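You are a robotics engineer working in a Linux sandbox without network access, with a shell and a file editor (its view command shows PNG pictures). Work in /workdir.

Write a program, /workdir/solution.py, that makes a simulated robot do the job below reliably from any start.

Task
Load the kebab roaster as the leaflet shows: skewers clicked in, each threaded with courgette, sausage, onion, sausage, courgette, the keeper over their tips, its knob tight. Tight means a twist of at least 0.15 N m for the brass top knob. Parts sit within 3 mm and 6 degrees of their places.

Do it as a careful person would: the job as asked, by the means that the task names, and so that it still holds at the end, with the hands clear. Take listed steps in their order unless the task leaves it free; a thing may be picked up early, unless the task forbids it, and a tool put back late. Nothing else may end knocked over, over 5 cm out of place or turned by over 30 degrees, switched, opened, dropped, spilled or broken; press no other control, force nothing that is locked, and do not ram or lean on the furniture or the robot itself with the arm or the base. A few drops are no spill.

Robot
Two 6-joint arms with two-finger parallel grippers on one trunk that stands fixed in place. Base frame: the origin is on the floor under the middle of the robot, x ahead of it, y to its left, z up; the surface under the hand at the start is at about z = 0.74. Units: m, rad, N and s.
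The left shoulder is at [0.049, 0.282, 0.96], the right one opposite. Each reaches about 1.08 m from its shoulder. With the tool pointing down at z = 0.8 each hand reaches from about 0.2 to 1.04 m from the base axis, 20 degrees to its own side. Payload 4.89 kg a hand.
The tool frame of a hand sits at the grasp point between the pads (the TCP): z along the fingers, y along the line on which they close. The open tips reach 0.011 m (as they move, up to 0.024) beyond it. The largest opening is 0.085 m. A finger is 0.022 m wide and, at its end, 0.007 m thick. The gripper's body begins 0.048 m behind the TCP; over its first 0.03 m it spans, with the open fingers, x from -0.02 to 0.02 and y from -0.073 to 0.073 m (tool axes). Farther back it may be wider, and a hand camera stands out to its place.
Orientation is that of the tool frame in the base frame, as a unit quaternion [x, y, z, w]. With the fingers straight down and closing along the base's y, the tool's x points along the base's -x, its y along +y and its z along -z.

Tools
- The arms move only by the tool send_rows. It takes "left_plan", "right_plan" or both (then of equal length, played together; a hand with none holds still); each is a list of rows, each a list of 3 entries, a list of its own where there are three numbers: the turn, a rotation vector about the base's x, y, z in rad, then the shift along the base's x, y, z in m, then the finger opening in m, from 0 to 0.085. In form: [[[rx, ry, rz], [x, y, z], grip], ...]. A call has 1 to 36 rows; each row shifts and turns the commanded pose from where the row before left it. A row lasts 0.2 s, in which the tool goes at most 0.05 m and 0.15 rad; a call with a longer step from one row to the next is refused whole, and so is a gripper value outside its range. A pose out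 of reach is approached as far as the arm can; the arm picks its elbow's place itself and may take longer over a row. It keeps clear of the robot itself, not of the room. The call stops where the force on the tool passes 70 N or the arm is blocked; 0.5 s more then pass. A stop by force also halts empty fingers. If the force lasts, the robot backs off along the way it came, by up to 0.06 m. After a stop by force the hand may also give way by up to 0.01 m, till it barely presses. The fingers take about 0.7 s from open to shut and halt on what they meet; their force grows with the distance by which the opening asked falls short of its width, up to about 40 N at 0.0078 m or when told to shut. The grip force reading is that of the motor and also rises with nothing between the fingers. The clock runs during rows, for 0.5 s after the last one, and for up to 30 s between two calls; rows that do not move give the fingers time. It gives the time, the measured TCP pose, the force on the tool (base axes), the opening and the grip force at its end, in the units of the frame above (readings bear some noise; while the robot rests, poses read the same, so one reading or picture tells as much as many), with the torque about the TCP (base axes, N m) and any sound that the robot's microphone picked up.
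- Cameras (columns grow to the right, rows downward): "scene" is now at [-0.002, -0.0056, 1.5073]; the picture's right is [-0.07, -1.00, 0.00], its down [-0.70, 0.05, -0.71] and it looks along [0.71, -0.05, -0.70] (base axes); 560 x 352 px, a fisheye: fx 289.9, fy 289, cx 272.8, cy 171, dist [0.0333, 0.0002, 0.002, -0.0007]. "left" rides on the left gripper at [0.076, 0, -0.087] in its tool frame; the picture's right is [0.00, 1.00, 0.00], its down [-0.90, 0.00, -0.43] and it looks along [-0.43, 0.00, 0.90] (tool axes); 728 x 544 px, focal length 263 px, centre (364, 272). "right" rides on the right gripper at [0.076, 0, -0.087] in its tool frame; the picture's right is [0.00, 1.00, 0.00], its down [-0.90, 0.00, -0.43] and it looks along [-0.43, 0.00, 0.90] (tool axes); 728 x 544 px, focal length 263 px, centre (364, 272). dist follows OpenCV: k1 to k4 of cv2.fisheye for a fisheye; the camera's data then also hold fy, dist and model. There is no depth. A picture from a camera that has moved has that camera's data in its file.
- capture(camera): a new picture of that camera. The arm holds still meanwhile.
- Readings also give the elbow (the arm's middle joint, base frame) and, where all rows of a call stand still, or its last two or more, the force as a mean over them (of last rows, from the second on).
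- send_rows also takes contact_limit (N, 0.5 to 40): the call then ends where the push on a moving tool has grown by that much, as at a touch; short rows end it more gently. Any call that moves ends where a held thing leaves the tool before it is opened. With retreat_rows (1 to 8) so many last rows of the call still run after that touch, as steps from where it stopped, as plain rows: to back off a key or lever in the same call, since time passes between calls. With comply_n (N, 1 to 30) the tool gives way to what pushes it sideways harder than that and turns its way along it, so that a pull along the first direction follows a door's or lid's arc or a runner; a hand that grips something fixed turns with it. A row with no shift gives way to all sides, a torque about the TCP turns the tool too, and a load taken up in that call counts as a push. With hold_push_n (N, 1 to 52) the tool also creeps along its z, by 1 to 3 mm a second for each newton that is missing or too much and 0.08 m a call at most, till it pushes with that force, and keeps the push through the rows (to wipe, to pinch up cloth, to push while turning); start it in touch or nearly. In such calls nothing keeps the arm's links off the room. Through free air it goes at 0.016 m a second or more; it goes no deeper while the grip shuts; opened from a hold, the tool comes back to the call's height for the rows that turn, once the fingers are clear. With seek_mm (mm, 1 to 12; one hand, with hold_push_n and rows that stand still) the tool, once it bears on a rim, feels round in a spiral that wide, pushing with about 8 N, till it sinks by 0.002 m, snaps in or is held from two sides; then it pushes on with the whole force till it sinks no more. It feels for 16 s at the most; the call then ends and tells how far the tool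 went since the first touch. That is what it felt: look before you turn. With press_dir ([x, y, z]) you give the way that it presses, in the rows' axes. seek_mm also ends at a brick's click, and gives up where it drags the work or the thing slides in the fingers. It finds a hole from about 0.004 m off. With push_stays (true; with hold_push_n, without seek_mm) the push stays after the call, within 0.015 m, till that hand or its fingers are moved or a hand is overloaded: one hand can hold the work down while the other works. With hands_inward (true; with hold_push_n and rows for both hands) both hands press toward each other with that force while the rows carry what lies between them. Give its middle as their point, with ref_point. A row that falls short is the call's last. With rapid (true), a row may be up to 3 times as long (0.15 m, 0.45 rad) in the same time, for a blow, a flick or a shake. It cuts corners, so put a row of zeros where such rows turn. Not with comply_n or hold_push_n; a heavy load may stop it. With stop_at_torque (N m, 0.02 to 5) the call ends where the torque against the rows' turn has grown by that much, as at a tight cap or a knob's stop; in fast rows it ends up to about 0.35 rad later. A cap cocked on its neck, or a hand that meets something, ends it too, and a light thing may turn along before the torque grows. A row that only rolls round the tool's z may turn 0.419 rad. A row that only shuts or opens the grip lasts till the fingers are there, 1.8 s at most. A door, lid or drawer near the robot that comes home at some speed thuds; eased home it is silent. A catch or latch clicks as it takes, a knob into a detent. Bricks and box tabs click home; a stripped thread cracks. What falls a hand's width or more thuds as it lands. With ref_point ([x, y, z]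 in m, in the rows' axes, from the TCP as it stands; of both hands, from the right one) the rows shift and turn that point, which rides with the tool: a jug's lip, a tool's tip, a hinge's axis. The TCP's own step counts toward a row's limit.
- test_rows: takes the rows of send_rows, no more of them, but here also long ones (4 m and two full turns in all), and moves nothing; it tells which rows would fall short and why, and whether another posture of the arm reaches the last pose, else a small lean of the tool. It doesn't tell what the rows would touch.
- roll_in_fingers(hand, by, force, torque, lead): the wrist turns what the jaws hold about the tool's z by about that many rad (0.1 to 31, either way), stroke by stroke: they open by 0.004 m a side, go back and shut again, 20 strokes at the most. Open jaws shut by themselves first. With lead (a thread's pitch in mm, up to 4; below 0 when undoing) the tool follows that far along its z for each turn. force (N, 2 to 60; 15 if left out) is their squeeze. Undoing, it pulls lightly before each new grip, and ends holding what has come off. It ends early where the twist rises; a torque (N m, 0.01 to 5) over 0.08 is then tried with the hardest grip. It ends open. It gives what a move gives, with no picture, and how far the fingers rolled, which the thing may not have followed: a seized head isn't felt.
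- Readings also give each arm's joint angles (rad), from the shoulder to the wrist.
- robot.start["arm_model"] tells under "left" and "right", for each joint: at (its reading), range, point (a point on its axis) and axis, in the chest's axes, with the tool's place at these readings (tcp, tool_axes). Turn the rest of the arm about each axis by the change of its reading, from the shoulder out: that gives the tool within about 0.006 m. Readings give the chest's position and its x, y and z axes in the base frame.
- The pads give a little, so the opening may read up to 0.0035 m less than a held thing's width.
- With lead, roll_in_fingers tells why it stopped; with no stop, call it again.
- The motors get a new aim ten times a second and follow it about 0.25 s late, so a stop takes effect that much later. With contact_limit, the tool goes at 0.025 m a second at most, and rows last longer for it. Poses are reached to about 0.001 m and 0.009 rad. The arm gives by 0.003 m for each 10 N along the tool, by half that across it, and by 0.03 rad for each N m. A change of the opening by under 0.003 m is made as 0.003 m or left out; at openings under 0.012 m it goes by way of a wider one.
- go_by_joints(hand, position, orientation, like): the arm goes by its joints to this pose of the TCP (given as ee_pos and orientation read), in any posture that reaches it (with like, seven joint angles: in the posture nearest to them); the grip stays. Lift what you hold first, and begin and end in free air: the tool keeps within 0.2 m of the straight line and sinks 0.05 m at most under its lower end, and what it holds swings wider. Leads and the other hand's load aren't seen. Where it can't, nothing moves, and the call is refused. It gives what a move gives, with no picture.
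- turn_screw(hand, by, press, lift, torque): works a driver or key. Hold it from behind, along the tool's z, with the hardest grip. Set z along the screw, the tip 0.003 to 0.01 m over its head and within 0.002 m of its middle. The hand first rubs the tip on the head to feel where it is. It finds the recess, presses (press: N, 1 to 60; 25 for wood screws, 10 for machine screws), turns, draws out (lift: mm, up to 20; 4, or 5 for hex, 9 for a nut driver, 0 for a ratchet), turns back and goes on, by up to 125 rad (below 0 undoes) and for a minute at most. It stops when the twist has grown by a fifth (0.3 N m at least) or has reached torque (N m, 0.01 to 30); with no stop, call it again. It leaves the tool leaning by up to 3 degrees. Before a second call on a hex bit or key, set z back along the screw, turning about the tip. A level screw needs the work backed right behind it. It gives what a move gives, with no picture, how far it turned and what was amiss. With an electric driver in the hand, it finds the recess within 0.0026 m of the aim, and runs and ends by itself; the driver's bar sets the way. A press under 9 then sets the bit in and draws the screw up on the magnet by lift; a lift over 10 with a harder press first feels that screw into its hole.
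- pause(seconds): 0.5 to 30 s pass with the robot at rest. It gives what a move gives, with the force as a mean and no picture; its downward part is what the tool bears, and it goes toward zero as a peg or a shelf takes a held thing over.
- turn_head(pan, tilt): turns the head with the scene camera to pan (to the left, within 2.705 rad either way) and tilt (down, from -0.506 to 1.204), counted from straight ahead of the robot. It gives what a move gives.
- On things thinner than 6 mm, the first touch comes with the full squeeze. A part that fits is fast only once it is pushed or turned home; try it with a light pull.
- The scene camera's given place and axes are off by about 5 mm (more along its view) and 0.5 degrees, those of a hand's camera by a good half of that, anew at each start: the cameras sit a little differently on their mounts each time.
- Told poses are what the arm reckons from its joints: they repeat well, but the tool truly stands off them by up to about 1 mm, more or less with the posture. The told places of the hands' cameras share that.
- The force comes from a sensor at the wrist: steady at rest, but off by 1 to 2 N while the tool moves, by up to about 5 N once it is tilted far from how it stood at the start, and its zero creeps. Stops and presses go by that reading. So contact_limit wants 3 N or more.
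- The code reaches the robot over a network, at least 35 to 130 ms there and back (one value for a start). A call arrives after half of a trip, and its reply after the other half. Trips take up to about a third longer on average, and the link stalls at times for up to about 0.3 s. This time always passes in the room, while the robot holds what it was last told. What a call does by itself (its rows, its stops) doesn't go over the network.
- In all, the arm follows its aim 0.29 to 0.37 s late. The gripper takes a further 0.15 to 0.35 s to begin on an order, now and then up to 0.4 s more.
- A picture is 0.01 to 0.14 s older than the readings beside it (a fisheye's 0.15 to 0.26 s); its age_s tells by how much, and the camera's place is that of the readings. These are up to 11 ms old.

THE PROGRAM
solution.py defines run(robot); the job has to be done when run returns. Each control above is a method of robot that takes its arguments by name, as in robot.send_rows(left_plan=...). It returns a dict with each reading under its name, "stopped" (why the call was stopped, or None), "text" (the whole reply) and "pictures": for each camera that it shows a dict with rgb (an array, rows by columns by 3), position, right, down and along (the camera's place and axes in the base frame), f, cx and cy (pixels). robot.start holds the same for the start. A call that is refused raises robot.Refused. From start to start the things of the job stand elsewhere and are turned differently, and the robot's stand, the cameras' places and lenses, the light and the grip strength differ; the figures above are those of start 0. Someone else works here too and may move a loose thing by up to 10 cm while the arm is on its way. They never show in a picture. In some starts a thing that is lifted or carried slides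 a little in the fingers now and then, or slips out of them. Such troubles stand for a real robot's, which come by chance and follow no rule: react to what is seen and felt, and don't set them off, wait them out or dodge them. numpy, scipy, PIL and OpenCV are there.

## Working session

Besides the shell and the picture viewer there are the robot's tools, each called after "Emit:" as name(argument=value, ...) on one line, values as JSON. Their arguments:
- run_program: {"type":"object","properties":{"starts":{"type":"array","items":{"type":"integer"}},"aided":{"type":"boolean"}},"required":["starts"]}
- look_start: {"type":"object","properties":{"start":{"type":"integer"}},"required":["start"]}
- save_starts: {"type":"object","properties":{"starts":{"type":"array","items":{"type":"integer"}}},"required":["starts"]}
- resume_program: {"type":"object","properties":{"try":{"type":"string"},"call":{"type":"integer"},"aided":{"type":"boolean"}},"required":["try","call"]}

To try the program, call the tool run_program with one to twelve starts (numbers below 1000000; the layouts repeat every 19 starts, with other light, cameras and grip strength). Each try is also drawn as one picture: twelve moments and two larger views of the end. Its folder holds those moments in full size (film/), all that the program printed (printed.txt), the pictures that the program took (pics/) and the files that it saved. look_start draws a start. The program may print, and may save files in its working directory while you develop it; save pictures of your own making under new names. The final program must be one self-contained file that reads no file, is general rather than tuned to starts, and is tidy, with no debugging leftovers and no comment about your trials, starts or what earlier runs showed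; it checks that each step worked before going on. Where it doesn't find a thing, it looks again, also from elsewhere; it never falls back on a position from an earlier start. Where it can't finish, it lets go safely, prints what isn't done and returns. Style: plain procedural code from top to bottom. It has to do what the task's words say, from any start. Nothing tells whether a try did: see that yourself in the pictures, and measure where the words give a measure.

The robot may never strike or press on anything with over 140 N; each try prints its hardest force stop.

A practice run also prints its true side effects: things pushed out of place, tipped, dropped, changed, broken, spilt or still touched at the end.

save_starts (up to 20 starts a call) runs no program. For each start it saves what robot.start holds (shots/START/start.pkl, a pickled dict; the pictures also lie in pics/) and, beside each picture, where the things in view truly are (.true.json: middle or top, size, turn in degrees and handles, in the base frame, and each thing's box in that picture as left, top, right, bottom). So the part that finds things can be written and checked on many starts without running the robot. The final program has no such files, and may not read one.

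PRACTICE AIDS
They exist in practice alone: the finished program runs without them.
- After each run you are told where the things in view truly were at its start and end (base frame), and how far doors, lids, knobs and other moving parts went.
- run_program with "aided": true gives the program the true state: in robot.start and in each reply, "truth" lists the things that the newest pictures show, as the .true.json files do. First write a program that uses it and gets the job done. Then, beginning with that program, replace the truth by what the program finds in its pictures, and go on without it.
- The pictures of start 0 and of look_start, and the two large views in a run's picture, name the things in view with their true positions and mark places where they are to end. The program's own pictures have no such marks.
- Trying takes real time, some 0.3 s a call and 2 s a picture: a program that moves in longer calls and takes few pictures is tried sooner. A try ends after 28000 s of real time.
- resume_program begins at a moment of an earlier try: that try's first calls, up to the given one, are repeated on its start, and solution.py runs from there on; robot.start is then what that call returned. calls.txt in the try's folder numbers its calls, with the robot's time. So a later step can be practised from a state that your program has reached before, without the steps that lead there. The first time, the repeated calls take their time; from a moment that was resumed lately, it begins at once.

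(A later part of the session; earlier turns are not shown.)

```bash
cd /workdir && cat src/p2_fit.py src/p3_room.py src/p4_find.py
```

```text
# ---------------------------------------------------------------- shapes and their outlines

def ring(x, y, radius, z, spacing=0.0025):
    """Points round a level circle, each with its outward direction."""
    angles = np.linspace(0, 2 * np.pi, int(np.clip(2 * np.pi * radius / spacing, 10, 90)), endpoint=False)
    out = np.column_stack([np.cos(angles), np.sin(angles), 0 * angles])
    return np.hstack([[x, y, z] + radius * out, out])


def make_shape(cylinders=(), rings=(), lines=(), **more):
    """A shape from upright cylinders (x, y, radius, low, high), rings (x, y, radius, z) and straight lines."""
    none = [np.zeros((0, 6))]
    circles = np.vstack(none + [ring(*r) for r in [*rings, *[(*c[:3], z) for c in cylinders for z in c[3:]]]])
    edges = [np.hstack([circles[:, :3], np.cross(UP, circles[:, 3:])])]
    for a, b in np.reshape(lines, (-1, 2, 3)):
        edges.append(np.linspace([*a, *unit(b - a)], [*b, *unit(b - a)], int(np.clip(np.linalg.norm(b - a) / 0.002, 3, 50))))
    flanks = [(x, y, z, side * radius) for x, y, radius, low, high in cylinders for side in (-1, 1)
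              for z in np.linspace(low, high, int(np.clip((high - low) / 0.003, 0, 30)) + 2)[1:-1]]
    walls = np.vstack(none + [ring(x, y, radius, z, 0.005) for x, y, radius, low, high in cylinders
                              for z in np.linspace(low + 0.0015, high - 0.0015, int((high - low) / 0.007) + 2)])
    halo = np.vstack(none + [ring(x, y, radius + 0.0025, z, 0.004) for x, y, radius, low, high in cylinders
                             for z in np.linspace(low - 0.0025, high + 0.0025, 4)])
    boxes = [[x - radius, y - radius, low, x + radius, y + radius, high] for x, y, radius, low, high in cylinders]
    return dict(edges=np.vstack(edges), flanks=np.reshape(flanks, (-1, 4)), solids=np.reshape(cylinders, (-1, 5)),
                boxes=np.reshape(boxes, (-1, 2, 3)), walls=walls, halo=halo[:, :3], skin=np.vstack([*edges, walls])[:, :3], **more)


def skin(shape, pose):
    """Points all over the shape's surface."""
    return pose[0] + shape["skin"] @ pose[1].T


def behind(view, points, shape, pose):
    """Which points the shape hides."""
    points = (points - pose[0]) @ pose[1]
    rays = (view["eye"] - pose[0]) @ pose[1] - points + 1e-9
    x, y, radius, low, high = shape["solids"].T[..., None]
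    sunk = shape.get("sunk", 0) + 2e-4
    enter, leave = np.sort([(z - points[:, 2]) / rays[:, 2] for z in (low + sunk, high - sunk)], 0).clip(0, 1)
    dx, dy = points[:, 0] - x, points[:, 1] - y
    t = np.clip(-(dx * rays[:, 0] + dy * rays[:, 1]) / (rays[:, :2] ** 2).sum(1), enter, leave)
    return ((leave > enter) & (np.hypot(dx + t * rays[:, 0], dy + t * rays[:, 1]) < radius - 1e-5)).any(0)


def visible(view, points, blockers):
    seen = in_sight(view, points)
    for blocker in blockers:
        seen &= ~behind(view, points, *blocker)
    return seen


def outline(view, shape, pose, others=()):
    """The shape's visible edges: their points and their normals in the picture, which shrink as an edge is seen end on."""
    middles, radii = shape["flanks"][:, :3], shape["flanks"][:, 3:]
    toward = ((view["eye"] - pose[0]) @ pose[1] - middles) * [1, 1, 0]
    k = np.clip(radii / np.linalg.norm(toward, axis=1, keepdims=True), -1, 1)
    toward = unit(toward)
    flanks = middles + radii * (k * toward + np.sqrt(1 - k * k) * toward[:, [1, 0, 2]] * [-1, 1, 0])
    points = pose[0] + np.vstack([shape["edges"][:, :3], flanks]) @ pose[1].T
    tangents = np.vstack([shape["edges"][:, 3:], np.tile(UP, (len(flanks), 1))]) @ pose[1].T
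    seen = visible(view, points, [(shape, pose), *others]) | shape.get("of_hand", False)
    points, tangents = points[seen], tangents[seen]
    along = unit(project(view, points + 1e-4 * tangents) - project(view, points))
    breadth = (1 - (unit(points - view["eye"]) * tangents).sum(1, keepdims=True) ** 2).clip(1e-6) ** 0.25
    return points, along[:, ::-1] * [1, -1] * breadth


def visible_walls(view, shape, pose, others=()):
    """Points on the shape's walls that face the camera."""
    points, out = pose[0] + shape["walls"][:, :3] @ pose[1].T, shape["walls"][:, 3:] @ pose[1].T
    facing = (unit(view["eye"] - points) * out).sum(1) > 0.3
    return points[facing & visible(view, points, [(shape, pose), *others])]


def edge_terms(view, points, normals, reach):
    """For each point of an outline: pixels to the nearest edge, its weight, and pixels gained per metre moved."""
    steps, normals = np.arange(-reach - 1, reach + 1.01, 0.5), unit(normals)
    line = project(view, points)[:, None] + steps[:, None] * normals[:, None]
    profile = sum(sample(view["image"], line + k * normals[:, None, ::-1] * [1, -1], cv2.INTER_CUBIC)
                  for k in (-1, 0, 1)) / 3
    slope = np.linalg.norm(profile[:, 2:] - profile[:, :-2], axis=2)
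    before, here, after = slope[:, :-2], slope[:, 1:-1], slope[:, 2:]
    strength = (here >= before) * (here >= after) * here ** 2 / (here ** 2 + view["grain"] ** 2)
    best = np.arange(len(points)), (strength * here ** 0.3 * np.exp(-0.5 * (steps[2:-2] / reach) ** 2)).argmax(1)
    offsets = steps[2:-2][best[1]] + 0.25 * ((before - after) / np.minimum(before - 2 * here + after, -1e-6))[best]
    local = (points - view["eye"]) @ view["axes"]
    gains = np.column_stack([normals, -(normals * local[:, :2]).sum(1) / local[:, 2]]) * view["f"] / local[:, 2:]
    return offsets.clip(-reach, reach), strength[best], gains @ view["axes"].T


def robust_step(J, offsets, weights, x, sigma, reach):
    """The change of the parameters x that best explains the offsets, with x held to zero by sigma."""
    scale, step = max(reach / 3, 0.4), np.zeros(len(x))
    for _ in range(6):
        w = weights / (scale ** 2 + (offsets - J @ step) ** 2) / 4
        step = np.linalg.solve(J.T @ (J * w[:, None]) + np.diag(1 / sigma ** 2), J.T @ (w * offsets) - x / sigma ** 2)
    return step


def fit_pose(views, shape, pose, sigma, reaches=(4, 3, 2, 1.5), others=(), axes=np.eye(3), pivot=0.0):
    """The pose that lays the outline on the edges.

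    sigma tells how far the point at the height pivot may shift along the axes, and the shape turn about them.
    """
    x, now, start = np.zeros(6), pose, pose[0] + pivot * pose[1][:, 2]
    for reach in reaches:
        terms = []
        for view in views:
            points, normals = outline(view, shape, now, others)
            if len(points):
                offsets, weights, gains = edge_terms(view, points, normals, reach)
                levers = points - start - axes @ x[:3]
                terms.append((np.hstack([gains @ axes, np.cross(levers, gains) @ axes]), offsets, weights))
        if terms:
            x = x + robust_step(*map(np.concatenate, zip(*terms)), x, np.array(sigma) + 1e-7, reach)
            R = turn(axes @ x[3:]) @ pose[1]
            now = start + axes @ x[:3] - pivot * R[:, 2], R
    return now


def edge_scores(views, shape, pose, others=(), shifts=np.zeros((1, 3))):
    """The share of the outline that edges in the pictures bear out, for each shift of the shape."""
    total, count = np.zeros(len(shifts)), 10
    for view in views:
        points, normals = outline(view, shape, pose, others)
        if len(points):
            u, v = normals.T
            field = sample(view["field"], project(view, points + shifts[:, None]))
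            total += field[..., 0] @ (u * u - v * v) + field[..., 1] @ (2 * u * v)
            # Half of the measure is the same however the shape is turned, so a pose gains by explaining more edges.
            unblocked = visible(view, pose[0] + shape["edges"][:, :3] @ pose[1].T, others)
            count += 0.5 * (normals ** 2).sum() + 0.3 * unblocked.mean() * (len(shape["edges"]) + len(shape["flanks"]))
    return total / count


def tint_scores(views, shape, pose, others, shifts):
    """How cleanly the shape's tint sets its walls off from what is round it, for each shift of the shape."""
    total, count = np.zeros(len(shifts)), 3
    for view in views:
        walls, halo = visible_walls(view, shape, pose, others), pose[0] + shape["halo"] @ pose[1].T
        halo = halo[visible(view, halo, others) & ~behind(view, halo + 0.05 * unit(halo - view["eye"]), dict(shape, sunk=-0.001), pose)]
        if len(walls) and len(halo):
            inner, outer = (sample(view["tints"], project(view, part + shifts[:, None])) @ shape["tint"] for part in (walls, halo))
            step = inner.mean(1) - outer.mean(1)
            total += len(walls) * step / np.sqrt(step ** 2 + 3 * (inner.var(1) + outer.var(1)) + 0.08 ** 2)
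            count += len(walls)
    return total / count


def scores(views, shape, pose, others=(), shifts=np.zeros((1, 3))):
    """How well the pictures bear out the shape at the pose (1 at best), for each shift of it."""
    ways = [edge_scores, tint_scores] if "tint" in shape else [edge_scores]
    return np.mean([way(views, shape, pose, others, shifts) for way in ways], axis=0)


def best_shift(views, shape, pose, half, cell, others=(), resting=False):
    """The best score within a level square round the pose, and the pose that has it."""
    shifts = plan_grid((0, 0), (half + 1e-6, half + 1e-6), cell, 0).reshape(-1, 3)
    if resting:
        points = skin(shape, pose)[::2] + shifts[:, None]
        shifts[:, 2] = (ground(points) - points[..., 2]).max(1)
    found = scores(views, shape, pose, others, shifts)
    return found.max(), shifted(pose, shifts[found.argmax()])


# ---------------------------------------------------------------- the roaster, the board and the leaflet

# Heights on the roaster count from its foot.
TRAY_FLOOR, TRAY_RIM, SOCKET_TOP, POST_SHOULDER, STUD_TOP = 0.0098, 0.018, 0.024, 0.142, 0.167
SOCKETS = 0.048 * np.array([heading(angle) for angle in np.radians([180, 60, -60])])
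ROASTER_RINGS = [(0, 0, 0.088, TRAY_RIM), (0, 0, 0.0838, TRAY_RIM + 0.0003), (0, 0, 0.0778, TRAY_FLOOR),
                 *[(x, y, 0.0029, SOCKET_TOP) for x, y, _ in SOCKETS]]
ROASTER = make_shape([(0, 0, 0.0064, TRAY_FLOOR, POST_SHOULDER), (0, 0, 0.0028, POST_SHOULDER, STUD_TOP),
                      *[(x, y, 0.008, TRAY_FLOOR, SOCKET_TOP) for x, y, _ in SOCKETS]], ROASTER_RINGS)

# The board's pose is that of the middle of its top, the leaflet's that of the middle of its foot.
BOARD_HALF, BOARD_THICKNESS = np.array([0.16, 0.43]), 0.012
BOARD = make_shape(lines=[np.array(line) * [*(side * BOARD_HALF), 0] for side in (-1, 1)
                          for line in ([[1, -0.95, 0], [1, 0.95, 0]], [[-0.9, 1, 0], [0.9, 1, 0]])])
LEAFLET_HALF, LEAFLET_SLOPE = 0.211, np.array([0.488, 0, 0.873])
LEAFLET = make_shape(lines=[[[0, -LEAFLET_HALF, 0], [0, LEAFLET_HALF, 0]],
                            *[[[0, y, 0], [0, y, 0] + 0.22 * LEAFLET_SLOPE] for y in (-LEAFLET_HALF, LEAFLET_HALF)]])


def pad_shape(width):
    """The edges of the finger pads that the hand's camera sees."""
    lines = np.array([[[-0.01, 0, -0.034], [-0.01, 0, -0.006]], [[-0.005, 0, 0], [0.006, 0, 0]],
                      [[0.0092, 0.002, 0], [0.0092, 0.006, 0]], [[0.0092, 0.0086, -0.03], [0.0092, 0.0086, -0.001]]])
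    lines += [0, width / 2, finger_reach(width)]
    return dict(make_shape(lines=[lines, lines * [1, -1, 1]]), of_hand=True)


def calibrate(views, roaster):
    """Fit the place of a camera on its mount, and with it the roaster's pose."""
    sigma = np.array([0.004] * 3 + [0.006] * 3 + [0.01, 0.01, 0.01, 1e-6, 1e-6, 0.1])
    x = np.zeros(12)
    for reach in (10, 8, 7, 5, 4, 3, 2, 2, 1.5, 1.5):
        now = roaster[0] + x[6:9], turn(x[9:]) @ roaster[1]
        terms = []
        for view in views:
            view = mounted(view, x[:6])
            R = view["tool"][1]
            for shape, pose, is_roaster in ((ROASTER, now, 1), (pad_shape(view["opening"]), view["tool"], 0)):
                points, normals = outline(view, shape, pose)
                offsets, weights, gains = edge_terms(view, points, normals, reach)
                J = np.hstack([-gains @ R, -np.cross(points - view["eye"], gains) @ R,
                               is_roaster * gains, is_roaster * np.cross(points - now[0], gains)])
                terms.append((J, offsets, weights * (1 if is_roaster else 0.3)))
        x += robust_step(*map(np.concatenate, zip(*terms)), x, sigma, reach)
    return x[:6], (roaster[0] + x[6:9], turn(x[9:]) @ roaster[1])


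def find_board_and_leaflet(views):
    foot, R = state["roaster"]
    board = best_shift(views, BOARD, (foot - 0.045 * R[:, 0], R), 0.03, 0.003)[1]
    state["board"] = fit_pose(views, BOARD, board, [0.01, 0.01, 0, 0, 0, 0.05])
    behind_board = foot + 0.18 * R[:, 0] - (BOARD_THICKNESS - 0.004) * UP
    tries = [best_shift(views, LEAFLET, (behind_board + y * R[:, 1], turn(yaw * UP) @ R), 0.06, 0.004)
             for yaw in np.arange(-0.3, 0.31, 0.025) for y in (-0.06, 0.06)]
    state["leaflet"] = fit_pose(views, LEAFLET, max(tries, key=lambda t: t[0])[1], [0.02, 0.02, 0, 0, 0, 0.1], (6, 4, 3, 2))


def board_margin(points):
    """How far inside the board's edge the points are."""
    return (BOARD_HALF - abs((points - state["board"][0]) @ state["board"][1][:, :2])).min(-1)


def ground(points, overhang=0.0):
    """The height of the table, the board or the roaster's tray under the points."""
    in_tray = np.linalg.norm((points - state["roaster"][0])[..., :2], axis=-1) < 0.08
    return state["board"][0][2] - BOARD_THICKNESS * (board_margin(points) < -overhang) + TRAY_FLOOR * in_tray


def leaflet_clearance(points):
    """How far the points are from the leaflet and its stand."""
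    local = (points - state["leaflet"][0]) @ state["leaflet"][1]
    before = local[..., 2] * LEAFLET_SLOPE[0] - local[..., 0] * LEAFLET_SLOPE[2]
    return np.maximum(before, abs(local[..., 1]) - LEAFLET_HALF)


# ---------------------------------------------------------------- finding the loose things

def food_shape(radius, height, tint, width):
    """A slice with a countersunk hole through it."""
    return make_shape([(0, 0, radius, 0, height)], [(0, 0, 0.0031, 0.0012), (0, 0, 0.0031, height - 0.0012)],
                      sunk=0.0012, tint=unit(tint), middle=height / 2, width=width, height=height, deepest=0.009)


# A thing's pose is that of its foot. The pads grip a wall, "width" across and "height" high, whose centre
# lies "middle" above the foot; the fingertips may go "deepest" past that centre.
COLLAR_LOW, COLLAR_HIGH, SKEWER_LENGTH, HOLDER_HEIGHT = 0.012, 0.0154, 0.1365, 0.016
KEEPER_ARMS = [[r * unit(eye) + side * unit(np.cross(UP, eye)) + 0.003 * UP for r in (0.012, 0.038)]
               for eye in SOCKETS for side in (-0.005, 0.005)]
SHAPES = dict(
    courgette=food_shape(0.0199, 0.0198, (-0.55, -0.83), 0.041),
    sausage=food_shape(0.0128, 0.024, (0.96, -0.27), 0.0265),
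    onion=food_shape(0.0162, 0.0168, (0.75, 0.66), 0.034),
    knob=make_shape([(0, 0, 0.0082, 0, 0.008), (0, 0, 0.0143, 0.0105, 0.0218)], [(0, 0, 0.0032, 0)],
                    tint=unit((0.3, -0.95)), middle=0.016, width=0.029, height=0.0113, deepest=0.008),
    keeper=make_shape([(0, 0, 0.011, 0, 0.0143), *[(x, y, 0.0096, 0, 0.0042) for x, y, _ in SOCKETS]],
                      [(0, 0, 0.0031, 0.0143), *[(x, y, 0.0038, 0.0042) for x, y, _ in SOCKETS]], KEEPER_ARMS,
                      middle=0.009, width=0.022, height=0.011, deepest=0.0035),
    skewer=make_shape([(0, 0, 0.0024, 0, SKEWER_LENGTH - 0.0015), (0, 0, 0.0087, COLLAR_LOW, COLLAR_HIGH)],
                      middle=SKEWER_LENGTH - PALM + 0.005, width=0.0048, height=0.04, deepest=0.024),
    holder=make_shape([(0, 0, 0.0118, 0, HOLDER_HEIGHT - 0.0004)], middle=0.008, width=0.024))
IN_HOLDER = (HOLDER_HEIGHT - COLLAR_LOW) * UP
SHAPES["stand"] = make_shape([*SHAPES["holder"]["solids"], (0, 0, 0.0087, HOLDER_HEIGHT, COLLAR_HIGH + IN_HOLDER[2]),
                              (0, 0, 0.0024, COLLAR_HIGH + IN_HOLDER[2], SKEWER_LENGTH + IN_HOLDER[2] - 0.0015)],
                             middle=0.012, width=0.024)
FOOD = ("courgette", "sausage", "onion")
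LAYERS = ("courgette", "sausage", "onion", "sausage", "courgette")
NEEDED = dict(skewer=3, courgette=6, sausage=6, onion=3, keeper=1, knob=1)


def middle_of(kind, pose):
    return pose[0] + SHAPES[kind]["middle"] * pose[1][:, 2]


def place_of(thing):
    return middle_of(thing["kind"], thing["pose"])


def add_thing(kind, pose):
    state["things"].append(dict(kind=kind, pose=pose, fitted=False, inspected=False, failures=0))


def forget(thing):
    state["things"] = [other for other in state["things"] if other is not thing]


def loose(kind=None):
    return [thing for thing in state["things"] if not thing["fitted"] and kind in (None, thing["kind"])]


def missing(kind):
    return NEEDED[kind] - sum(thing["kind"] == kind for thing in state["things"])


def blockers(views, place, but=None):
    """The shapes that may stand between the views and the place."""
    sight = np.vstack([np.linspace(place, view["eye"], 20) for view in views])
    bodies = [(SHAPES[thing["kind"]], thing["pose"]) for thing in state["things"] if thing is not but]
    return [body for body in [(ROASTER, state["roaster"]), *bodies] if cdist(skin(*body)[::5], sight).min() < 0.035]


def beside_board(view, points):
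    """The tints that the view shows at the points, less that of the board."""
    if "board_tint" not in view:
        board = plan_grid(state["board"][0], BOARD_HALF - 0.01, 0.01, state["board"][0][2]).reshape(-1, 3)
        board = board[in_sight(view, board) & (np.linalg.norm(board - state["roaster"][0], axis=1) > 0.1)]
        pixels = project(view, np.vstack([board, state["board"][0]]))
        exposed = sample(view["rgb"], pixels).max(1) < 250
        view["board_tint"] = np.median(np.vstack([sample(view["tints"], pixels)[exposed], [0.1, -0.15]]), axis=0)
    return sample(view["tints"], project(view, points)) - view["board_tint"]


def likeness(kind, tints):
    """How much the tints are those of the kind."""
    along = SHAPES[kind]["tint"]
    return tints @ along - abs(tints @ [along[1], -along[0]])


def has_colour(views, kind, pose, others):
    if "tint" not in SHAPES[kind]:
        return True
    walls = [(view, visible_walls(view, SHAPES[kind], pose, others)) for view in views]
    tints = [beside_board(view, points) for view, points in walls if len(points)]
    return len(tints) > 0 and likeness(kind, np.median(np.vstack(tints), axis=0)) > 0.06


def roundness(view):
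    """A map of the picture that is high where edges run in all directions."""
    strength = np.linalg.norm(view["field"], axis=2)
    blurred = cv2.GaussianBlur(np.dstack([view["field"] * strength[..., None], strength ** 2]), (0, 0), 8)
    return blurred[..., 2] - np.linalg.norm(blurred[..., :2], axis=2)


def candidates(views):
    """Places on the table where something may lie, the likeliest first."""
    p, R = state["board"]
    grid = p + plan_grid((0.06, 0), (0.265, 0.58), 0.004, 0.012) @ R.T
    points = grid.reshape(-1, 3)
    total, count = np.zeros(len(points)), np.zeros(len(points))
    for view in views:
        seen = in_sight(view, points) & (np.linalg.norm(points - view["eye"], axis=1) < 0.45)
        total += seen * np.sqrt(sample(roundness(view), project(view, points)).clip(0))
        count += seen
    likely = ((leaflet_clearance(points - 0.016 * UP) > 0.008) * total / (count + 0.3)).reshape(grid.shape[:2])
    peaks = (likely == cv2.dilate(likely, np.ones((7, 7)))) & (likely > 0.18)
    return grid[peaks][np.argsort(-likely[peaks])]


def nearest_views(views, place, count=4):
    round_it = place + ring(0, 0, 0.015, 0)[:, :3]
    seeing = [view for view in views if in_sight(view, round_it).mean() > 0.85]
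    return sorted(seeing, key=lambda view: np.linalg.norm(view["eye"] - place))[:count]


def attitudes(kind, any_way):
    """The ways that a thing of this kind may be turned."""
    if kind == "keeper":
        return [turn(yaw * UP) for yaw in np.radians(range(0, 120, 5))]
    tilts = [(0, 1)]
    if any_way and kind in FOOD:
        tilts += [(26, 8), (55, 12), (90, 16)]
    if any_way and kind == "knob":
        tilts += [(26, 8), (62, 12), (90, 16), (120, 12), (154, 8), (180, 1)]
    return [turn(np.radians(tilt) * heading(2 * np.pi * k / count)) for tilt, count in tilts
            for k in range(count // 2 if tilt == 90 and kind in FOOD else count)]


def guess(views, kind, place, others, any_way):
    """The best score and pose of a thing of this kind near the place."""
    shape, best = SHAPES[kind], (0, None)
    tries = [best_shift(views, shape, (place - shape["middle"] * R[:, 2], R), 0.018, 0.002, others, resting=True)
             for R in attitudes(kind, any_way)]
    for score, pose in sorted(tries, key=lambda t: -t[0])[:10 if any_way else 2]:
        if score > 0.2:
            lift, lean = (0.002, 0.2) if np.sin(tilt_of(pose)) > 0.01 else (0.0004, 0.01)
            pose = fit_pose(views, shape, pose, [0.004, 0.004, lift, lean, lean, 0.2], (4, 3, 2, 2, 1.5), others,
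                            pivot=shape["middle"])
            score = scores(views, shape, pose, others)[0] - 0.1 * lean
            if score > best[0] and has_colour(views, kind, pose, others):
                best = score, pose
    return best[0], best[1] and right_way_up(kind, best[1])


def right_way_up(kind, pose):
    """A slice is the same at both ends, so its lower end counts as its foot."""
    if kind in FOOD and pose[1][2, 2] < 0:
        return compose(pose, (SHAPES[kind]["height"] * UP, turn([np.pi, 0, 0])))
    return pose


def occupied(place, margin=0.0):
    """Whether a known thing, a socket or the post is at the place."""
    posts = state["roaster"][0] + np.vstack([SOCKETS, np.zeros(3)]) @ state["roaster"][1].T
    return (min(gap(place, post) for post in posts) < 0.01 or
            any(np.linalg.norm(place_of(thing) - place) < 0.6 * SHAPES[thing["kind"]]["width"] + margin for thing in state["things"]))


def accept(kind, pose):
    if occupied(middle_of(kind, pose), 0.005) or missing("skewer" if kind == "stand" else kind) <= 0:
        return
    if kind == "stand":
        add_thing("holder", pose)
        add_thing("skewer", shifted(pose, IN_HOLDER))
    else:
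        add_thing(kind, pose)


def find_things(views):
    """Look through the views for the things that are not accounted for, the plain cases first."""
    places = [(place, nearest_views(views, place)) for place in candidates(views)]
    for kinds, any_way, sure, fair in ((FOOD, False, 0.66, 0.66), (["stand"], False, 0.45, 0.35),
                                       (["keeper"], False, 0.48, 0.35), ([*FOOD, "knob"], True, 0.6, 0.45)):
        doubtful = []
        for place, near in places:
            wanted = [kind for kind in kinds if missing("skewer" if kind == "stand" else kind) > 0]
            if len(near) < 2 or not wanted or occupied(place):
                continue
            patch = place + plan_grid((0, 0), (0.026, 0.026), 0.002, 0).reshape(-1, 3)
            tints = np.vstack([beside_board(view, patch) for view in near])
            wanted = [kind for kind in wanted if "tint" not in SHAPES[kind] or (likeness(kind, tints) > 0.13).mean() > 0.018]
            if wanted:
                others = blockers(near, place)
                score, pose, kind = max([(*guess(near, kind, place, others, any_way), kind) for kind in wanted], key=lambda t: t[0])
                if score > sure:
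                    accept(kind, pose)
                elif score > fair:
                    doubtful.append((score, pose, kind))
        for score, pose, kind in sorted(doubtful, key=lambda t: -t[0]):
            accept(kind, pose)
```

```bash
cd /workdir && cat src/p5_plan.py src/p6_look.py
```

```text
# ---------------------------------------------------------------- room for the hand

def obstacles(but=None):
    """Points on all that stands on the table."""
    bodies = [(SHAPES[thing["kind"]], thing["pose"]) for thing in state["things"] if thing is not but]
    return np.vstack([skin(*body) for body in [*bodies, (ROASTER, state["roaster"]), (LEAFLET, state["leaflet"])]])


def clearance(boxes, pose, points, enough=0.02):
    local = (points - pose[0]) @ pose[1]
    local = local[((local > boxes[:, 0].min(0) - enough) & (local < boxes[:, 1].max(0) + enough)).all(1)]
    outside = np.maximum(boxes[:, :1] - local, local - boxes[:, 1:]).clip(0)
    return np.sqrt((outside ** 2).sum(2).min(initial=enough ** 2))


def floor_gap(boxes, pose):
    """The height of the boxes over the table, the board or the tray."""
    points = box_points(boxes, pose, 4)
    return (points[:, 2] - ground(points, 0.002)).min()


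def arm_is_free(hand, pose, points, spare=0.0):
    """Whether the arm takes the pose, with so much reach to spare, and touches nothing."""
    arm = arm_points(hand, shifted(pose, spare * unit(at_height(pose[0] - SHOULDER[hand], 0))))
    if arm is None:
        return False
    room = min(leaflet_clearance(arm).min(), arm[:, 2].min() - state["board"][0][2] - 0.025)
    return min(room, cdist(arm, points[points[:, 2] > arm[:, 2].min() - 0.07]).min(initial=1)) > 0.065


def pose_is_free(hand, pose, boxes, points, spare=0.0):
    return arm_is_free(hand, pose, points, spare) and leaflet_clearance(box_points(boxes, pose)).min() > 0.002 + spare


def tightness(hand, poses, boxes, points):
    """A cost that grows as the room for the hand at these poses shrinks; infinite where there is none."""
    yaw, lean = yaw_and_lean(poses[0][1])
    floor = floor_gap(boxes, poses[0]) if abs(yaw) < 2.4 and np.linalg.norm(lean) < 0.96 else 0
    if floor < 0.0015 or not all(arm_is_free(hand, pose, points, 0.006) for pose in poses):
        return np.inf
    room = min(min(clearance(boxes, pose, points), leaflet_clearance(box_points(boxes, pose)).min() - 0.003) for pose in poses)
    if room < 0.002:
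        return np.inf
    stretched = not arm_is_free(hand, poses[-1], points, 0.035)
    return 0.02 / room - 1 + 0.006 / min(floor, 0.0028) - 2 + 0.1 * yaw ** 2 + 3 * (lean @ lean) + stretched


# ---------------------------------------------------------------- routes

def clear_height(pose, parts, points, margin=0.015):
    """The least height of the TCP at which the parts (boxes and their pose in the tool's axes) pass over everything."""
    floor, lifts = state["board"][0][2] + 0.043, []
    points = points[(points[:, 2] > floor - margin) & (abs(points[:, :2] - pose[0][:2]) < 0.22).all(1)]
    for boxes, hold in parts:
        p, R = compose(pose, hold)
        crossings = ((points - p) @ R - (boxes + [[-margin], [margin]])[:, :, None]) / (R[2] + 1e-9)
        enter, leave = crossings.min(1).max(2), crossings.max(1).min(2)
        lifts.append(leave[leave > enter].max(initial=floor - box_points(boxes, (p, R))[:, 2].min()))
    return pose[0][2] + max(lifts)


def route(start, goal, bend, parts, points):
    """Stations up from the start, along a bow and down to the goal. A load is kept low."""
    count = 2 * int(max((gap(start[0], goal[0]) + np.pi * np.linalg.norm(bend)) / 0.034, swing(start, goal) / 0.12) + 1)
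    way = [shifted(pose, np.sin(np.pi * k / count) * bend) for k, pose in enumerate([start, *blend(start, goal, count)])]
    needed = np.array([max(clear_height(pose, parts, points), pose[0][2] * (len(parts) == 1)) for pose in way])
    needed = np.array([start[0][2], *[needed[max(k - 2, 0):k + 3].max() for k in range(0, count + 1, 2)], goal[0][2]])
    heights = np.minimum(np.maximum.accumulate(needed), np.maximum.accumulate(needed[::-1])[::-1])
    return [(at_height(p, z), R) for (p, R), z in zip([start, *way[::2], goal], heights)]


def best_route(hand, goal, parts, points):
    """The shortest and lowest route that the arm can follow."""
    start, routes = state["aim"][hand], []
    for bend in [np.zeros(3)] + [size * heading(angle) for size in (0.05, 0.11, 0.2) for angle in np.arange(8) * np.pi / 4]:
        stations = route(start, goal, bend, parts, points)
        if all(pose_is_free(hand, pose, parts[0][0], points) for pose in stations[2:-1]):
            climb = max(p[2] for p, R in stations) - max(start[0][2], goal[0][2])
            routes.append((climb + 0.3 * np.linalg.norm(bend), stations))
        if routes and min(cost for cost, _ in routes) < 0.035 + 0.3 * np.linalg.norm(bend):
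            break
    if not routes:
        raise Failed("there is no free way for the hand")
    return min(routes, key=lambda r: r[0])[1]


# ---------------------------------------------------------------- choosing a hold and a place

SPINS = [(np.zeros(3), turn(angle * UP)) for angle in np.radians(range(0, 360, 15))]
HOVER = 0.012


def holds(kind, slants):
    """Ways to grip a thing across its axis: a cost, the thing's pose in the tool's axes, and the play between the open pads."""
    shape, found = SHAPES[kind], []
    tip = finger_reach(shape["width"])
    for slant in np.radians(slants):
        R = turn([0, slant, 0]) @ tool_axes()
        for depth in shape["deepest"] - np.arange(0, 0.011 if "tint" in shape else 0.001, 0.002):
            for aside in (0, -0.004, 0.004, -0.007, 0.007) if abs(np.sin(slant)) > 0.4 else (0,):
                middle = np.array([aside, 0, tip - depth])
                line = middle + np.linspace(-0.5, 0.5, 40)[:, None] * shape["height"] * R[:, 2]
                contact = shape["height"] * ((abs(line[:, 0]) < 0.01) & (line[:, 2] < tip - 0.001)).mean()
                if contact > 0.0045:
                    cost = 0.02 / contact + 100 * (shape["deepest"] - depth + abs(aside)) + 5 * min(abs(slant), 0.4)
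                    found += [(cost + extra, (middle - shape["middle"] * R[:, 2], R), play) for play, extra in ((0.02, 0), (0.011, 1.5))]
    return sorted(found, key=lambda hold: hold[0])


def backed_off(kind, grasp):
    """The pose from which the hand closes in on a thing."""
    return shifted(grasp, 0.075 * UP if kind == "skewer" else 0.01 * UP - 0.04 * grasp[1][:, 2])


def berth_pose(berth, height):
    return compose(state["roaster"], (berth["place"] + height * UP, np.eye(3)))


def release_height(berth, hold):
    """How low a held thing can be brought: to its seat, or till the skewer's tip is near the palm."""
    if berth["kind"] not in FOOD:
        return berth["seat"]
    return max(berth["seat"], berth["entry"] + (hold[0][2] + PALM - 0.004) / hold[1][2, 2])


def berth_cost(hand, berth, spin, hold, points):
    """How hard it is to come at the berth with this hold, the thing turned by spin. The near berth is kept for last."""
    width = SHAPES[berth["kind"]]["width"]
    beside = points[np.linalg.norm((points - berth_pose(berth, 0)[0])[:, :2], axis=1) > 0.022]
    poses = [compose(compose(berth_pose(berth, height), spin), invert(hold))
             for height in (release_height(berth, hold), berth["entry"] + HOVER)]
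    cost = tightness(hand, poses, hand_boxes(width + 0.01, width), beside)
    sight = np.linspace(compose(poses[1], (CAMERA_PLACE, np.eye(3)))[0], berth_pose(berth, 0)[0], 12)[:8]
    behind_post = np.linalg.norm((sight - state["roaster"][0])[:, :2], axis=1).min() < 0.017
    return cost + 2 * gap(poses[0][0], SHOULDER[hand]) + 4 * behind_post + 3 * (berth["place"][0] < -0.01)


def best_berth(hand, kind, hold, points, berths):
    """The cost, the berth and the spin that are easiest with this hold."""
    return min([(berth_cost(hand, berth, spin, hold, points), berth, spin) for berth in berths
                for spin in (SPINS[::8] if kind == "keeper" else SPINS)], key=lambda option: option[0])


def free_spots(points):
    """A few places on the board, well apart, that are clear of all else and near to both arms."""
    p, R = state["board"]
    spots = p + plan_grid((0, 0), BOARD_HALF - 0.035, 0.01, 0).reshape(-1, 3) @ R.T
    room = cdist(spots[:, :2], points[::3, :2]).min(1) * (ground(spots) < p[2] + 0.001)
    stretch = cdist(spots, list(SHOULDER.values())).max(1)
    merit, chosen = np.minimum(room, 0.06) - 0.3 * (stretch - 0.85).clip(0) - 0.02 * stretch - (room < 0.035), []
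    for _ in range(4):
        chosen.append(spots[merit.argmax()])
        merit[np.linalg.norm(spots - chosen[-1], axis=1) < 0.07] = -np.inf
    return chosen


def best_spot(hand, kind, hold, points, spots, tilts):
    """The cost and the tool's pose for setting a thing down on the board, tilted within the given range."""
    best, shape = (np.inf, None), SHAPES[kind]
    boxes = hand_boxes(shape["width"] + 0.01, shape["width"])
    for pitch in np.radians(range(-50, 51, 5)):
        tilt = np.degrees(tilt_of(right_way_up(kind, compose((np.zeros(3), pitched(0, pitch)), hold))))
        if not tilts[0] <= tilt <= tilts[1]:
            continue
        awry = 0.1 * abs(tilt - (90 if tilts[0] else 0))
        for rank, spot in enumerate(spots):
            for yaw in np.radians(range(-135, 136, 30)):
                if awry + 0.3 * rank >= best[0]:
                    break
                pose = spot, pitched(yaw, pitch)
                pose = shifted(pose, spot - middle_of(kind, compose(pose, hold)))
                pose = shifted(pose, (spot[2] - skin(shape, compose(pose, hold))[:, 2].min()) * UP)
                fall = max(0.0025 - floor_gap(boxes, pose), 0)
                pose = shifted(pose, fall * UP)
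                if fall < 0.006:
                    cost = tightness(hand, [pose, shifted(pose, 0.05 * UP)], boxes, points) + awry + 0.3 * rank + 300 * fall
                    best = min(best, (cost, pose), key=lambda option: option[0])
    return best


def plan_pick(things, slants, best_place, *where):
    """The cheapest way to take one of the things so that it can then be put in a place; None if there is none."""
    kind, best, least = things[0]["kind"], None, np.inf
    width, around = SHAPES[kind]["width"], [obstacles(thing) for thing in things]
    for hold_cost, plain_hold, play in holds(kind, slants):
        if hold_cost + 1 > least:
            break
        boxes, places = hand_boxes(width + play, width), {}
        for thing, points in zip(things, around):
            for hand in SIDE:
                for number, spin in enumerate(SPINS):
                    hold = compose(plain_hold, spin)
                    grasp = compose(thing["pose"], invert(hold))
                    cost = hold_cost + 2 * gap(grasp[0], SHOULDER[hand]) + 3 * thing["failures"]
                    cost += tightness(hand, [grasp, backed_off(kind, grasp)], boxes, points) if cost < least else 0
                    if cost < least:
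                        case = hand, number * (kind == "keeper")
                        if case not in places:
                            places[case] = best_place(hand, kind, hold, points, *where)[0]
                        if cost + places[case] < least:
                            least, best = cost + places[case], (hand, thing, hold, play)
    return best


# ---------------------------------------------------------------- getting about and looking

def travel(hand, goal, grip=None):
    """Take the hand to the goal, over all that is in the way. The other hand is parked first."""
    if state["hand"] not in (hand, None):
        travel(state["hand"], parking(state["hand"]))
    state["hand"], load = hand, state["load"]
    before = state["grip"][hand]
    grip = before if grip is None else grip
    parts = [(hand_boxes(max(before, grip), min(before, grip)), SAME)]
    if load:
        parts = [(hand_boxes(SHAPES[load["kind"]]["width"]), SAME), (SHAPES[load["kind"]]["boxes"], state["hold"])]
    start, lifted, *way, over, end = best_route(hand, goal, parts, obstacles(load))
    if lifted[0][2] > start[0][2] + 0.002 and not move(hand, lifted, step=0.025):
        raise Failed("the hand was stopped as it rose")
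    state["grip"][hand] = grip
    if not move(hand, *way, over, over, end, end):
        raise Failed("the hand was stopped on its way")


def view_from(hand, place, R):
    """A view with the tool as near to the place as it can safely be."""
    points, boxes = obstacles(), hand_boxes(WIDE)
    for back in np.arange(0, 0.5, 0.01):
        pose = place + back * unit(at_height(SHOULDER[hand] - place, 0)), R
        pose = at_height(pose[0], max(place[2], clear_height(pose, [(boxes, SAME)], points))), R
        if pose_is_free(hand, pose, boxes, points, 0.012):
            break
    travel(hand, pose, WIDE)
    return look(hand)


def look_round(place, height):
    """Views of a place on the table from three sides."""
    hand = min(SIDE, key=lambda hand: gap(place, SHOULDER[hand]) - 0.08 * (hand == state["hand"]))
    yaws = sorted((-1.5, 0, 1.5), reverse=bool(yaw_and_lean(state["aim"][hand][1])[0] > 0))
    return [view_from(hand, at_height(place, state["board"][0][2] + height), tool_axes(yaw)) for yaw in yaws]


def survey():
    """Calibrate both hand cameras on the roaster, then find the board, the leaflet and the parts."""
    for hand in SIDE:
        move(hand, parking(hand))
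    rough = at_height(spot_roaster(), 0.752), np.eye(3)
    state.update(roaster=rough, board=shifted(rough, [-0.045, 0, 0]), leaflet=shifted(rough, [0.15, 0, -0.008]))
    views, roasters = {}, {}
    for hand, side in SIDE.items():
        inward = unit(at_height(SHOULDER[hand] - rough[0], 0))
        views[hand] = [view_from(hand, rough[0] + [x, y * side, 0.22], pitched(yaw * side, pitch)) for x, y, yaw, pitch in
                       ((-0.1, 0.5, 0, 0.05), (-0.03, 0.44, 0.9, 0), (-0.1, 0.3, 0, 0.1), (0, 0.19, 0, 0.05))]
        close = [view_from(hand, rough[0] + 0.218 * UP + back * inward, pitched(yaw * side, pitch)) for back, yaw, pitch in
                 ((0.03, 1.2, 0), (0.02, -0.6, -0.15), (0.03, -2.3, 0), (0.1, -0.9, 0.45))]
        state["mount"][hand], roasters[hand] = calibrate(close, best_shift(close, ROASTER, rough, 0.024, 0.002)[1])
        views[hand] += close
        if scores([mounted(view, state["mount"][hand]) for view in close], ROASTER, roasters[hand])[0] < 0.45:
            raise Failed("the roaster is not where it was seen")
    foot = np.mean([pose[0] for pose in roasters.values()], axis=0)
    state["roaster"] = foot, turn(np.mean([bearing(pose[1][:, 0]) for pose in roasters.values()]) * UP)
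    state["offset"] = {hand: foot - roasters[hand][0] for hand in SIDE}
    views = [mounted(dict(view, tool=shifted(view["tool"], state["offset"][hand])), state["mount"][hand])
             for hand in SIDE for view in views[hand]]
    find_board_and_leaflet(views[2::8] + views[3::8])
    find_things(views)


def search(kinds, near, radius=np.inf, height=0.2):
    """Go over the table, outward from a place, till all things of these kinds are accounted for."""
    p, R = state["board"]
    places = [p + R @ [x, y, 0] for x in (-0.07, 0.13) for y in np.linspace(-0.48, 0.48, 5)]
    for place in sorted(places, key=lambda place: gap(place, near)):
        if gap(place, near) < radius and any(missing(kind) > 0 for kind in kinds):
            take_stock(look_round(place, height), place)


def refit(views, thing):
    """Fit a loose thing again where it was last seen. Tells whether it is still there."""
    shape, others = SHAPES[thing["kind"]], blockers(views, place_of(thing), thing)
    pose = best_shift(views, shape, thing["pose"], 0.008, 0.002, others)[1]
    lift, lean = (0.0005, 0.03) if tilt_of(pose) > 0.05 else (0, 0.005)
    pose = fit_pose(views, shape, pose, [0.003, 0.003, lift, lean, lean, 0.05], (3, 2, 1.5, 1.5), others, pivot=shape["middle"])
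    there = edge_scores(views, shape, pose, others)[0] > 0.27
    if there:
        thing["pose"] = pose
    return there


def in_plain_view(view, thing):
    points = skin(SHAPES[thing["kind"]], thing["pose"])[::3]
    return visible(view, points, blockers([view], place_of(thing), thing)).mean() > 0.75


def lose(thing):
    """Strike out a thing that is not where it was, and with a skewer the holder that it stood in."""
    for other in [thing, *loose("holder")]:
        if gap(other["pose"][0], thing["pose"][0]) < 0.005:
            forget(other)


def gone_from(views, place, radius):
    """Fit the loose things round a place again, and list those that are no longer there."""
    near = [(thing, [view for view in views if in_plain_view(view, thing)]) for thing in loose()
            if gap(place_of(thing), place) < radius and thing["kind"] != "holder"]
    return [thing for thing, seeing in near if seeing and not refit(seeing, thing)]


def take_stock(views, place):
    for thing in gone_from(views, place, 0.22):
        lose(thing)
    find_things(views)


def inspect(thing):
    """Make out from close by how a thing lies."""
    kind, place = thing["kind"], place_of(thing)
    views = look_round(place, 0.1)
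    score, pose = guess(views, kind, place, blockers(views, place, thing), True)
    if score < 0.4:
        lose(thing)
        raise Failed(f"the {kind} is not where it was")
    thing.update(pose=pose, inspected=True)


def refit_load(view):
    """Measure how the held thing sits between the fingers. It has slid only where the picture leaves no doubt."""
    thing, R = state["load"], view["tool"][1]
    kind, shape, was = thing["kind"], SHAPES[thing["kind"]], compose(view["tool"], state["hold"])
    sigma = [0.0004, 0.0004, 0.0002, 0.005, 0.003, 0.01] if kind == "skewer" else [0.001, 0.0006, 0.001, 0.02, 0.04, 0.04]
    slides = plan_grid((0, 0), (0.0121, 0.0121), 0.0015, 0).reshape(-1, 3)[:, [0, 2, 1]] @ R.T
    starts = [(0.0, was)]
    swivels = [angle * R[:, 1] for angle in (0, -0.04, 0.04, -0.1, 0.1, -0.2, 0.2, -0.35, 0.35)]
    for swivel, spin in product(swivels, np.linspace(-0.36, 0.36, 13) if kind == "keeper" else [0]):
        axes = turn(swivel) @ was[1] @ turn(spin * UP)
        pose = middle_of(kind, was) - shape["middle"] * axes[:, 2], axes
        merits = edge_scores([view], shape, pose, shifts=slides) - 6 * np.linalg.norm(slides, axis=1)
        slide = slides[merits.argmax()]
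        doubt = 0.04 + 0.08 * (kind == "skewer") + 6 * np.linalg.norm(slide) + 0.15 * np.linalg.norm(swivel)
        starts.append((doubt, shifted(pose, slide)))
    poses = [fit_pose([view], shape, pose, sigma, (3, 2, 1.5, 1.5), axes=R, pivot=shape["middle"]) for _, pose in starts]
    found = [edge_scores([view], shape, pose)[0] for pose in poses]
    best = np.argmax([score - doubt for score, (doubt, _) in zip(found, starts)])
    if found[best] < 0.22:
        raise Failed(f"the {kind} can't be made out in the hand")
    thing["pose"], state["hold"] = poses[best], compose(invert(view["tool"]), poses[best])


def refit_roaster(view):
    """Fit the roaster and its skewers again; what has been put on it moves with it."""
    old, fitted = state["roaster"], [thing for thing in state["things"] if thing["fitted"]]
    feet = [compose(invert(old), thing["pose"])[0] for thing in fitted if thing["kind"] == "skewer"]
    shape = make_shape([*ROASTER["solids"], *[solid + [x, y, 0, z, z] for x, y, z in feet for solid in SHAPES["skewer"]["solids"]]],
                       ROASTER_RINGS)
    others = [(SHAPES[thing["kind"]], thing["pose"]) for thing in state["things"]
              if gap(thing["pose"][0], old[0]) < 0.2 and not (thing["fitted"] and thing["kind"] == "skewer")]
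    score, pose = best_shift([view], shape, old, 0.006, 0.0015, others)
    pose = fit_pose([view], shape, pose, [0.002, 0.002, 0, 0, 0, 0.005], (3, 2, 1.5, 1.5), others)
    if scores([view], shape, pose, others)[0] < 0.25:
        raise Failed("the roaster is not where it was")
    state["roaster"] = pose
    for thing in fitted:
        thing["pose"] = compose(pose, compose(invert(old), thing["pose"]))
```

Emit:
resume_program(try="011_start0", call=503)

```text
start 0: the program ran to its end; ended at 1122 s after 79 calls; force stops 0; side effects: none; picture: runs/012_start0/film.png
truly, at the start (base frame, m): courgette round middle [0.567, 0.232, 0.759], turned -58.0 degrees; courgette round middle [0.64, 0.368, 0.759], turned 99.0 degrees; courgette round middle [0.563, -0.014, 0.757], turned 167.0 degrees; sausage chunk middle [0.78, -0.421, 0.764], turned 170.0 degrees; sausage chunk middle [0.78, -0.19, 0.764], turned 25.0 degrees; sausage chunk middle [0.56, -0.177, 0.757], turned 179.0 degrees; red onion round middle [0.867, -0.278, 0.76], turned -85.0 degrees; red onion round middle [0.565, -0.076, 0.756], turned 161.0 degrees; red onion round middle [0.634, 0.11, 0.76], turned 172.0 degrees; sausage chunk middle [0.592, -0.263, 0.764], turned -119.0 degrees; sausage chunk middle [0.544, -0.304, 0.753], turned 82.0 degrees; sausage chunk middle [0.56, -0.491, 0.757], turned -168.0 degrees; courgette round middle [0.801, 0.142, 0.762], turned 9.0 degrees; courgette round middle [0.666, 0.199, 0.762], turned 88.0 degrees; courgette round middle [0.713, 0.091, 0.762], turned 128.0 degrees; three-armed keeper middle [0.854, 0.261, 0.759], turned 33.0 degrees
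truly, at the end (base frame, m): courgette round middle [0.804, -0.113, 0.789], turned -12.0 degrees; courgette round middle [0.805, -0.028, 0.874], turned -94.0 degrees; courgette round middle [0.804, -0.113, 0.874], turned 146.0 degrees; sausage chunk middle [0.804, -0.027, 0.811], turned -149.0 degrees; sausage chunk middle [0.804, -0.112, 0.852], turned -95.0 degrees; sausage chunk middle [0.733, -0.07, 0.811], turned -174.0 degrees; red onion round middle [0.804, -0.028, 0.831], turned -29.0 degrees; red onion round middle [0.734, -0.07, 0.831], turned 166.0 degrees; red onion round middle [0.804, -0.113, 0.831], turned 139.0 degrees; sausage chunk middle [0.805, -0.113, 0.811], turned -148.0 degrees; sausage chunk middle [0.732, -0.07, 0.852], turned 150.0 degrees; sausage chunk middle [0.805, -0.028, 0.852], turned -122.0 degrees; courgette round middle [0.733, -0.07, 0.874], turned -51.0 degrees; courgette round middle [0.734, -0.07, 0.789], turned 87.0 degrees; courgette round middle [0.804, -0.028, 0.789], turned -179.0 degrees; three-armed keeper middle [0.787, -0.081, 0.901], turned 30.0 degrees

  File "solution.py", line 223, in move
    return send(hand, poses[1:], **options)
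  File "solution.py", line 212, in send
    if not take_reply(hand, state["robot"].send_rows(**{hand + "_plan": steps[first:first + 36]}, **options)):
                            ~~~~~~~~~~~~~~~~~~~~~~~~^^^^^^^^^^^^^^^^^^^^^^^^^^^^^^^^^^^^^^^^^^^^^^^^^^^^^^^^
  File "solution.py", line 1430, in call
    if state.get('reply') and state['reply']['time_s'] > T_MAX or LAST.get('mishaps', 0) > MISHAPS: raise SystemError('dev limit')
                                                                                                    ^^^^^^^^^^^^^^^^^^^^^^^^^^^^^^
SystemError: dev limit

[583  1122s v22] END cpu 74
```

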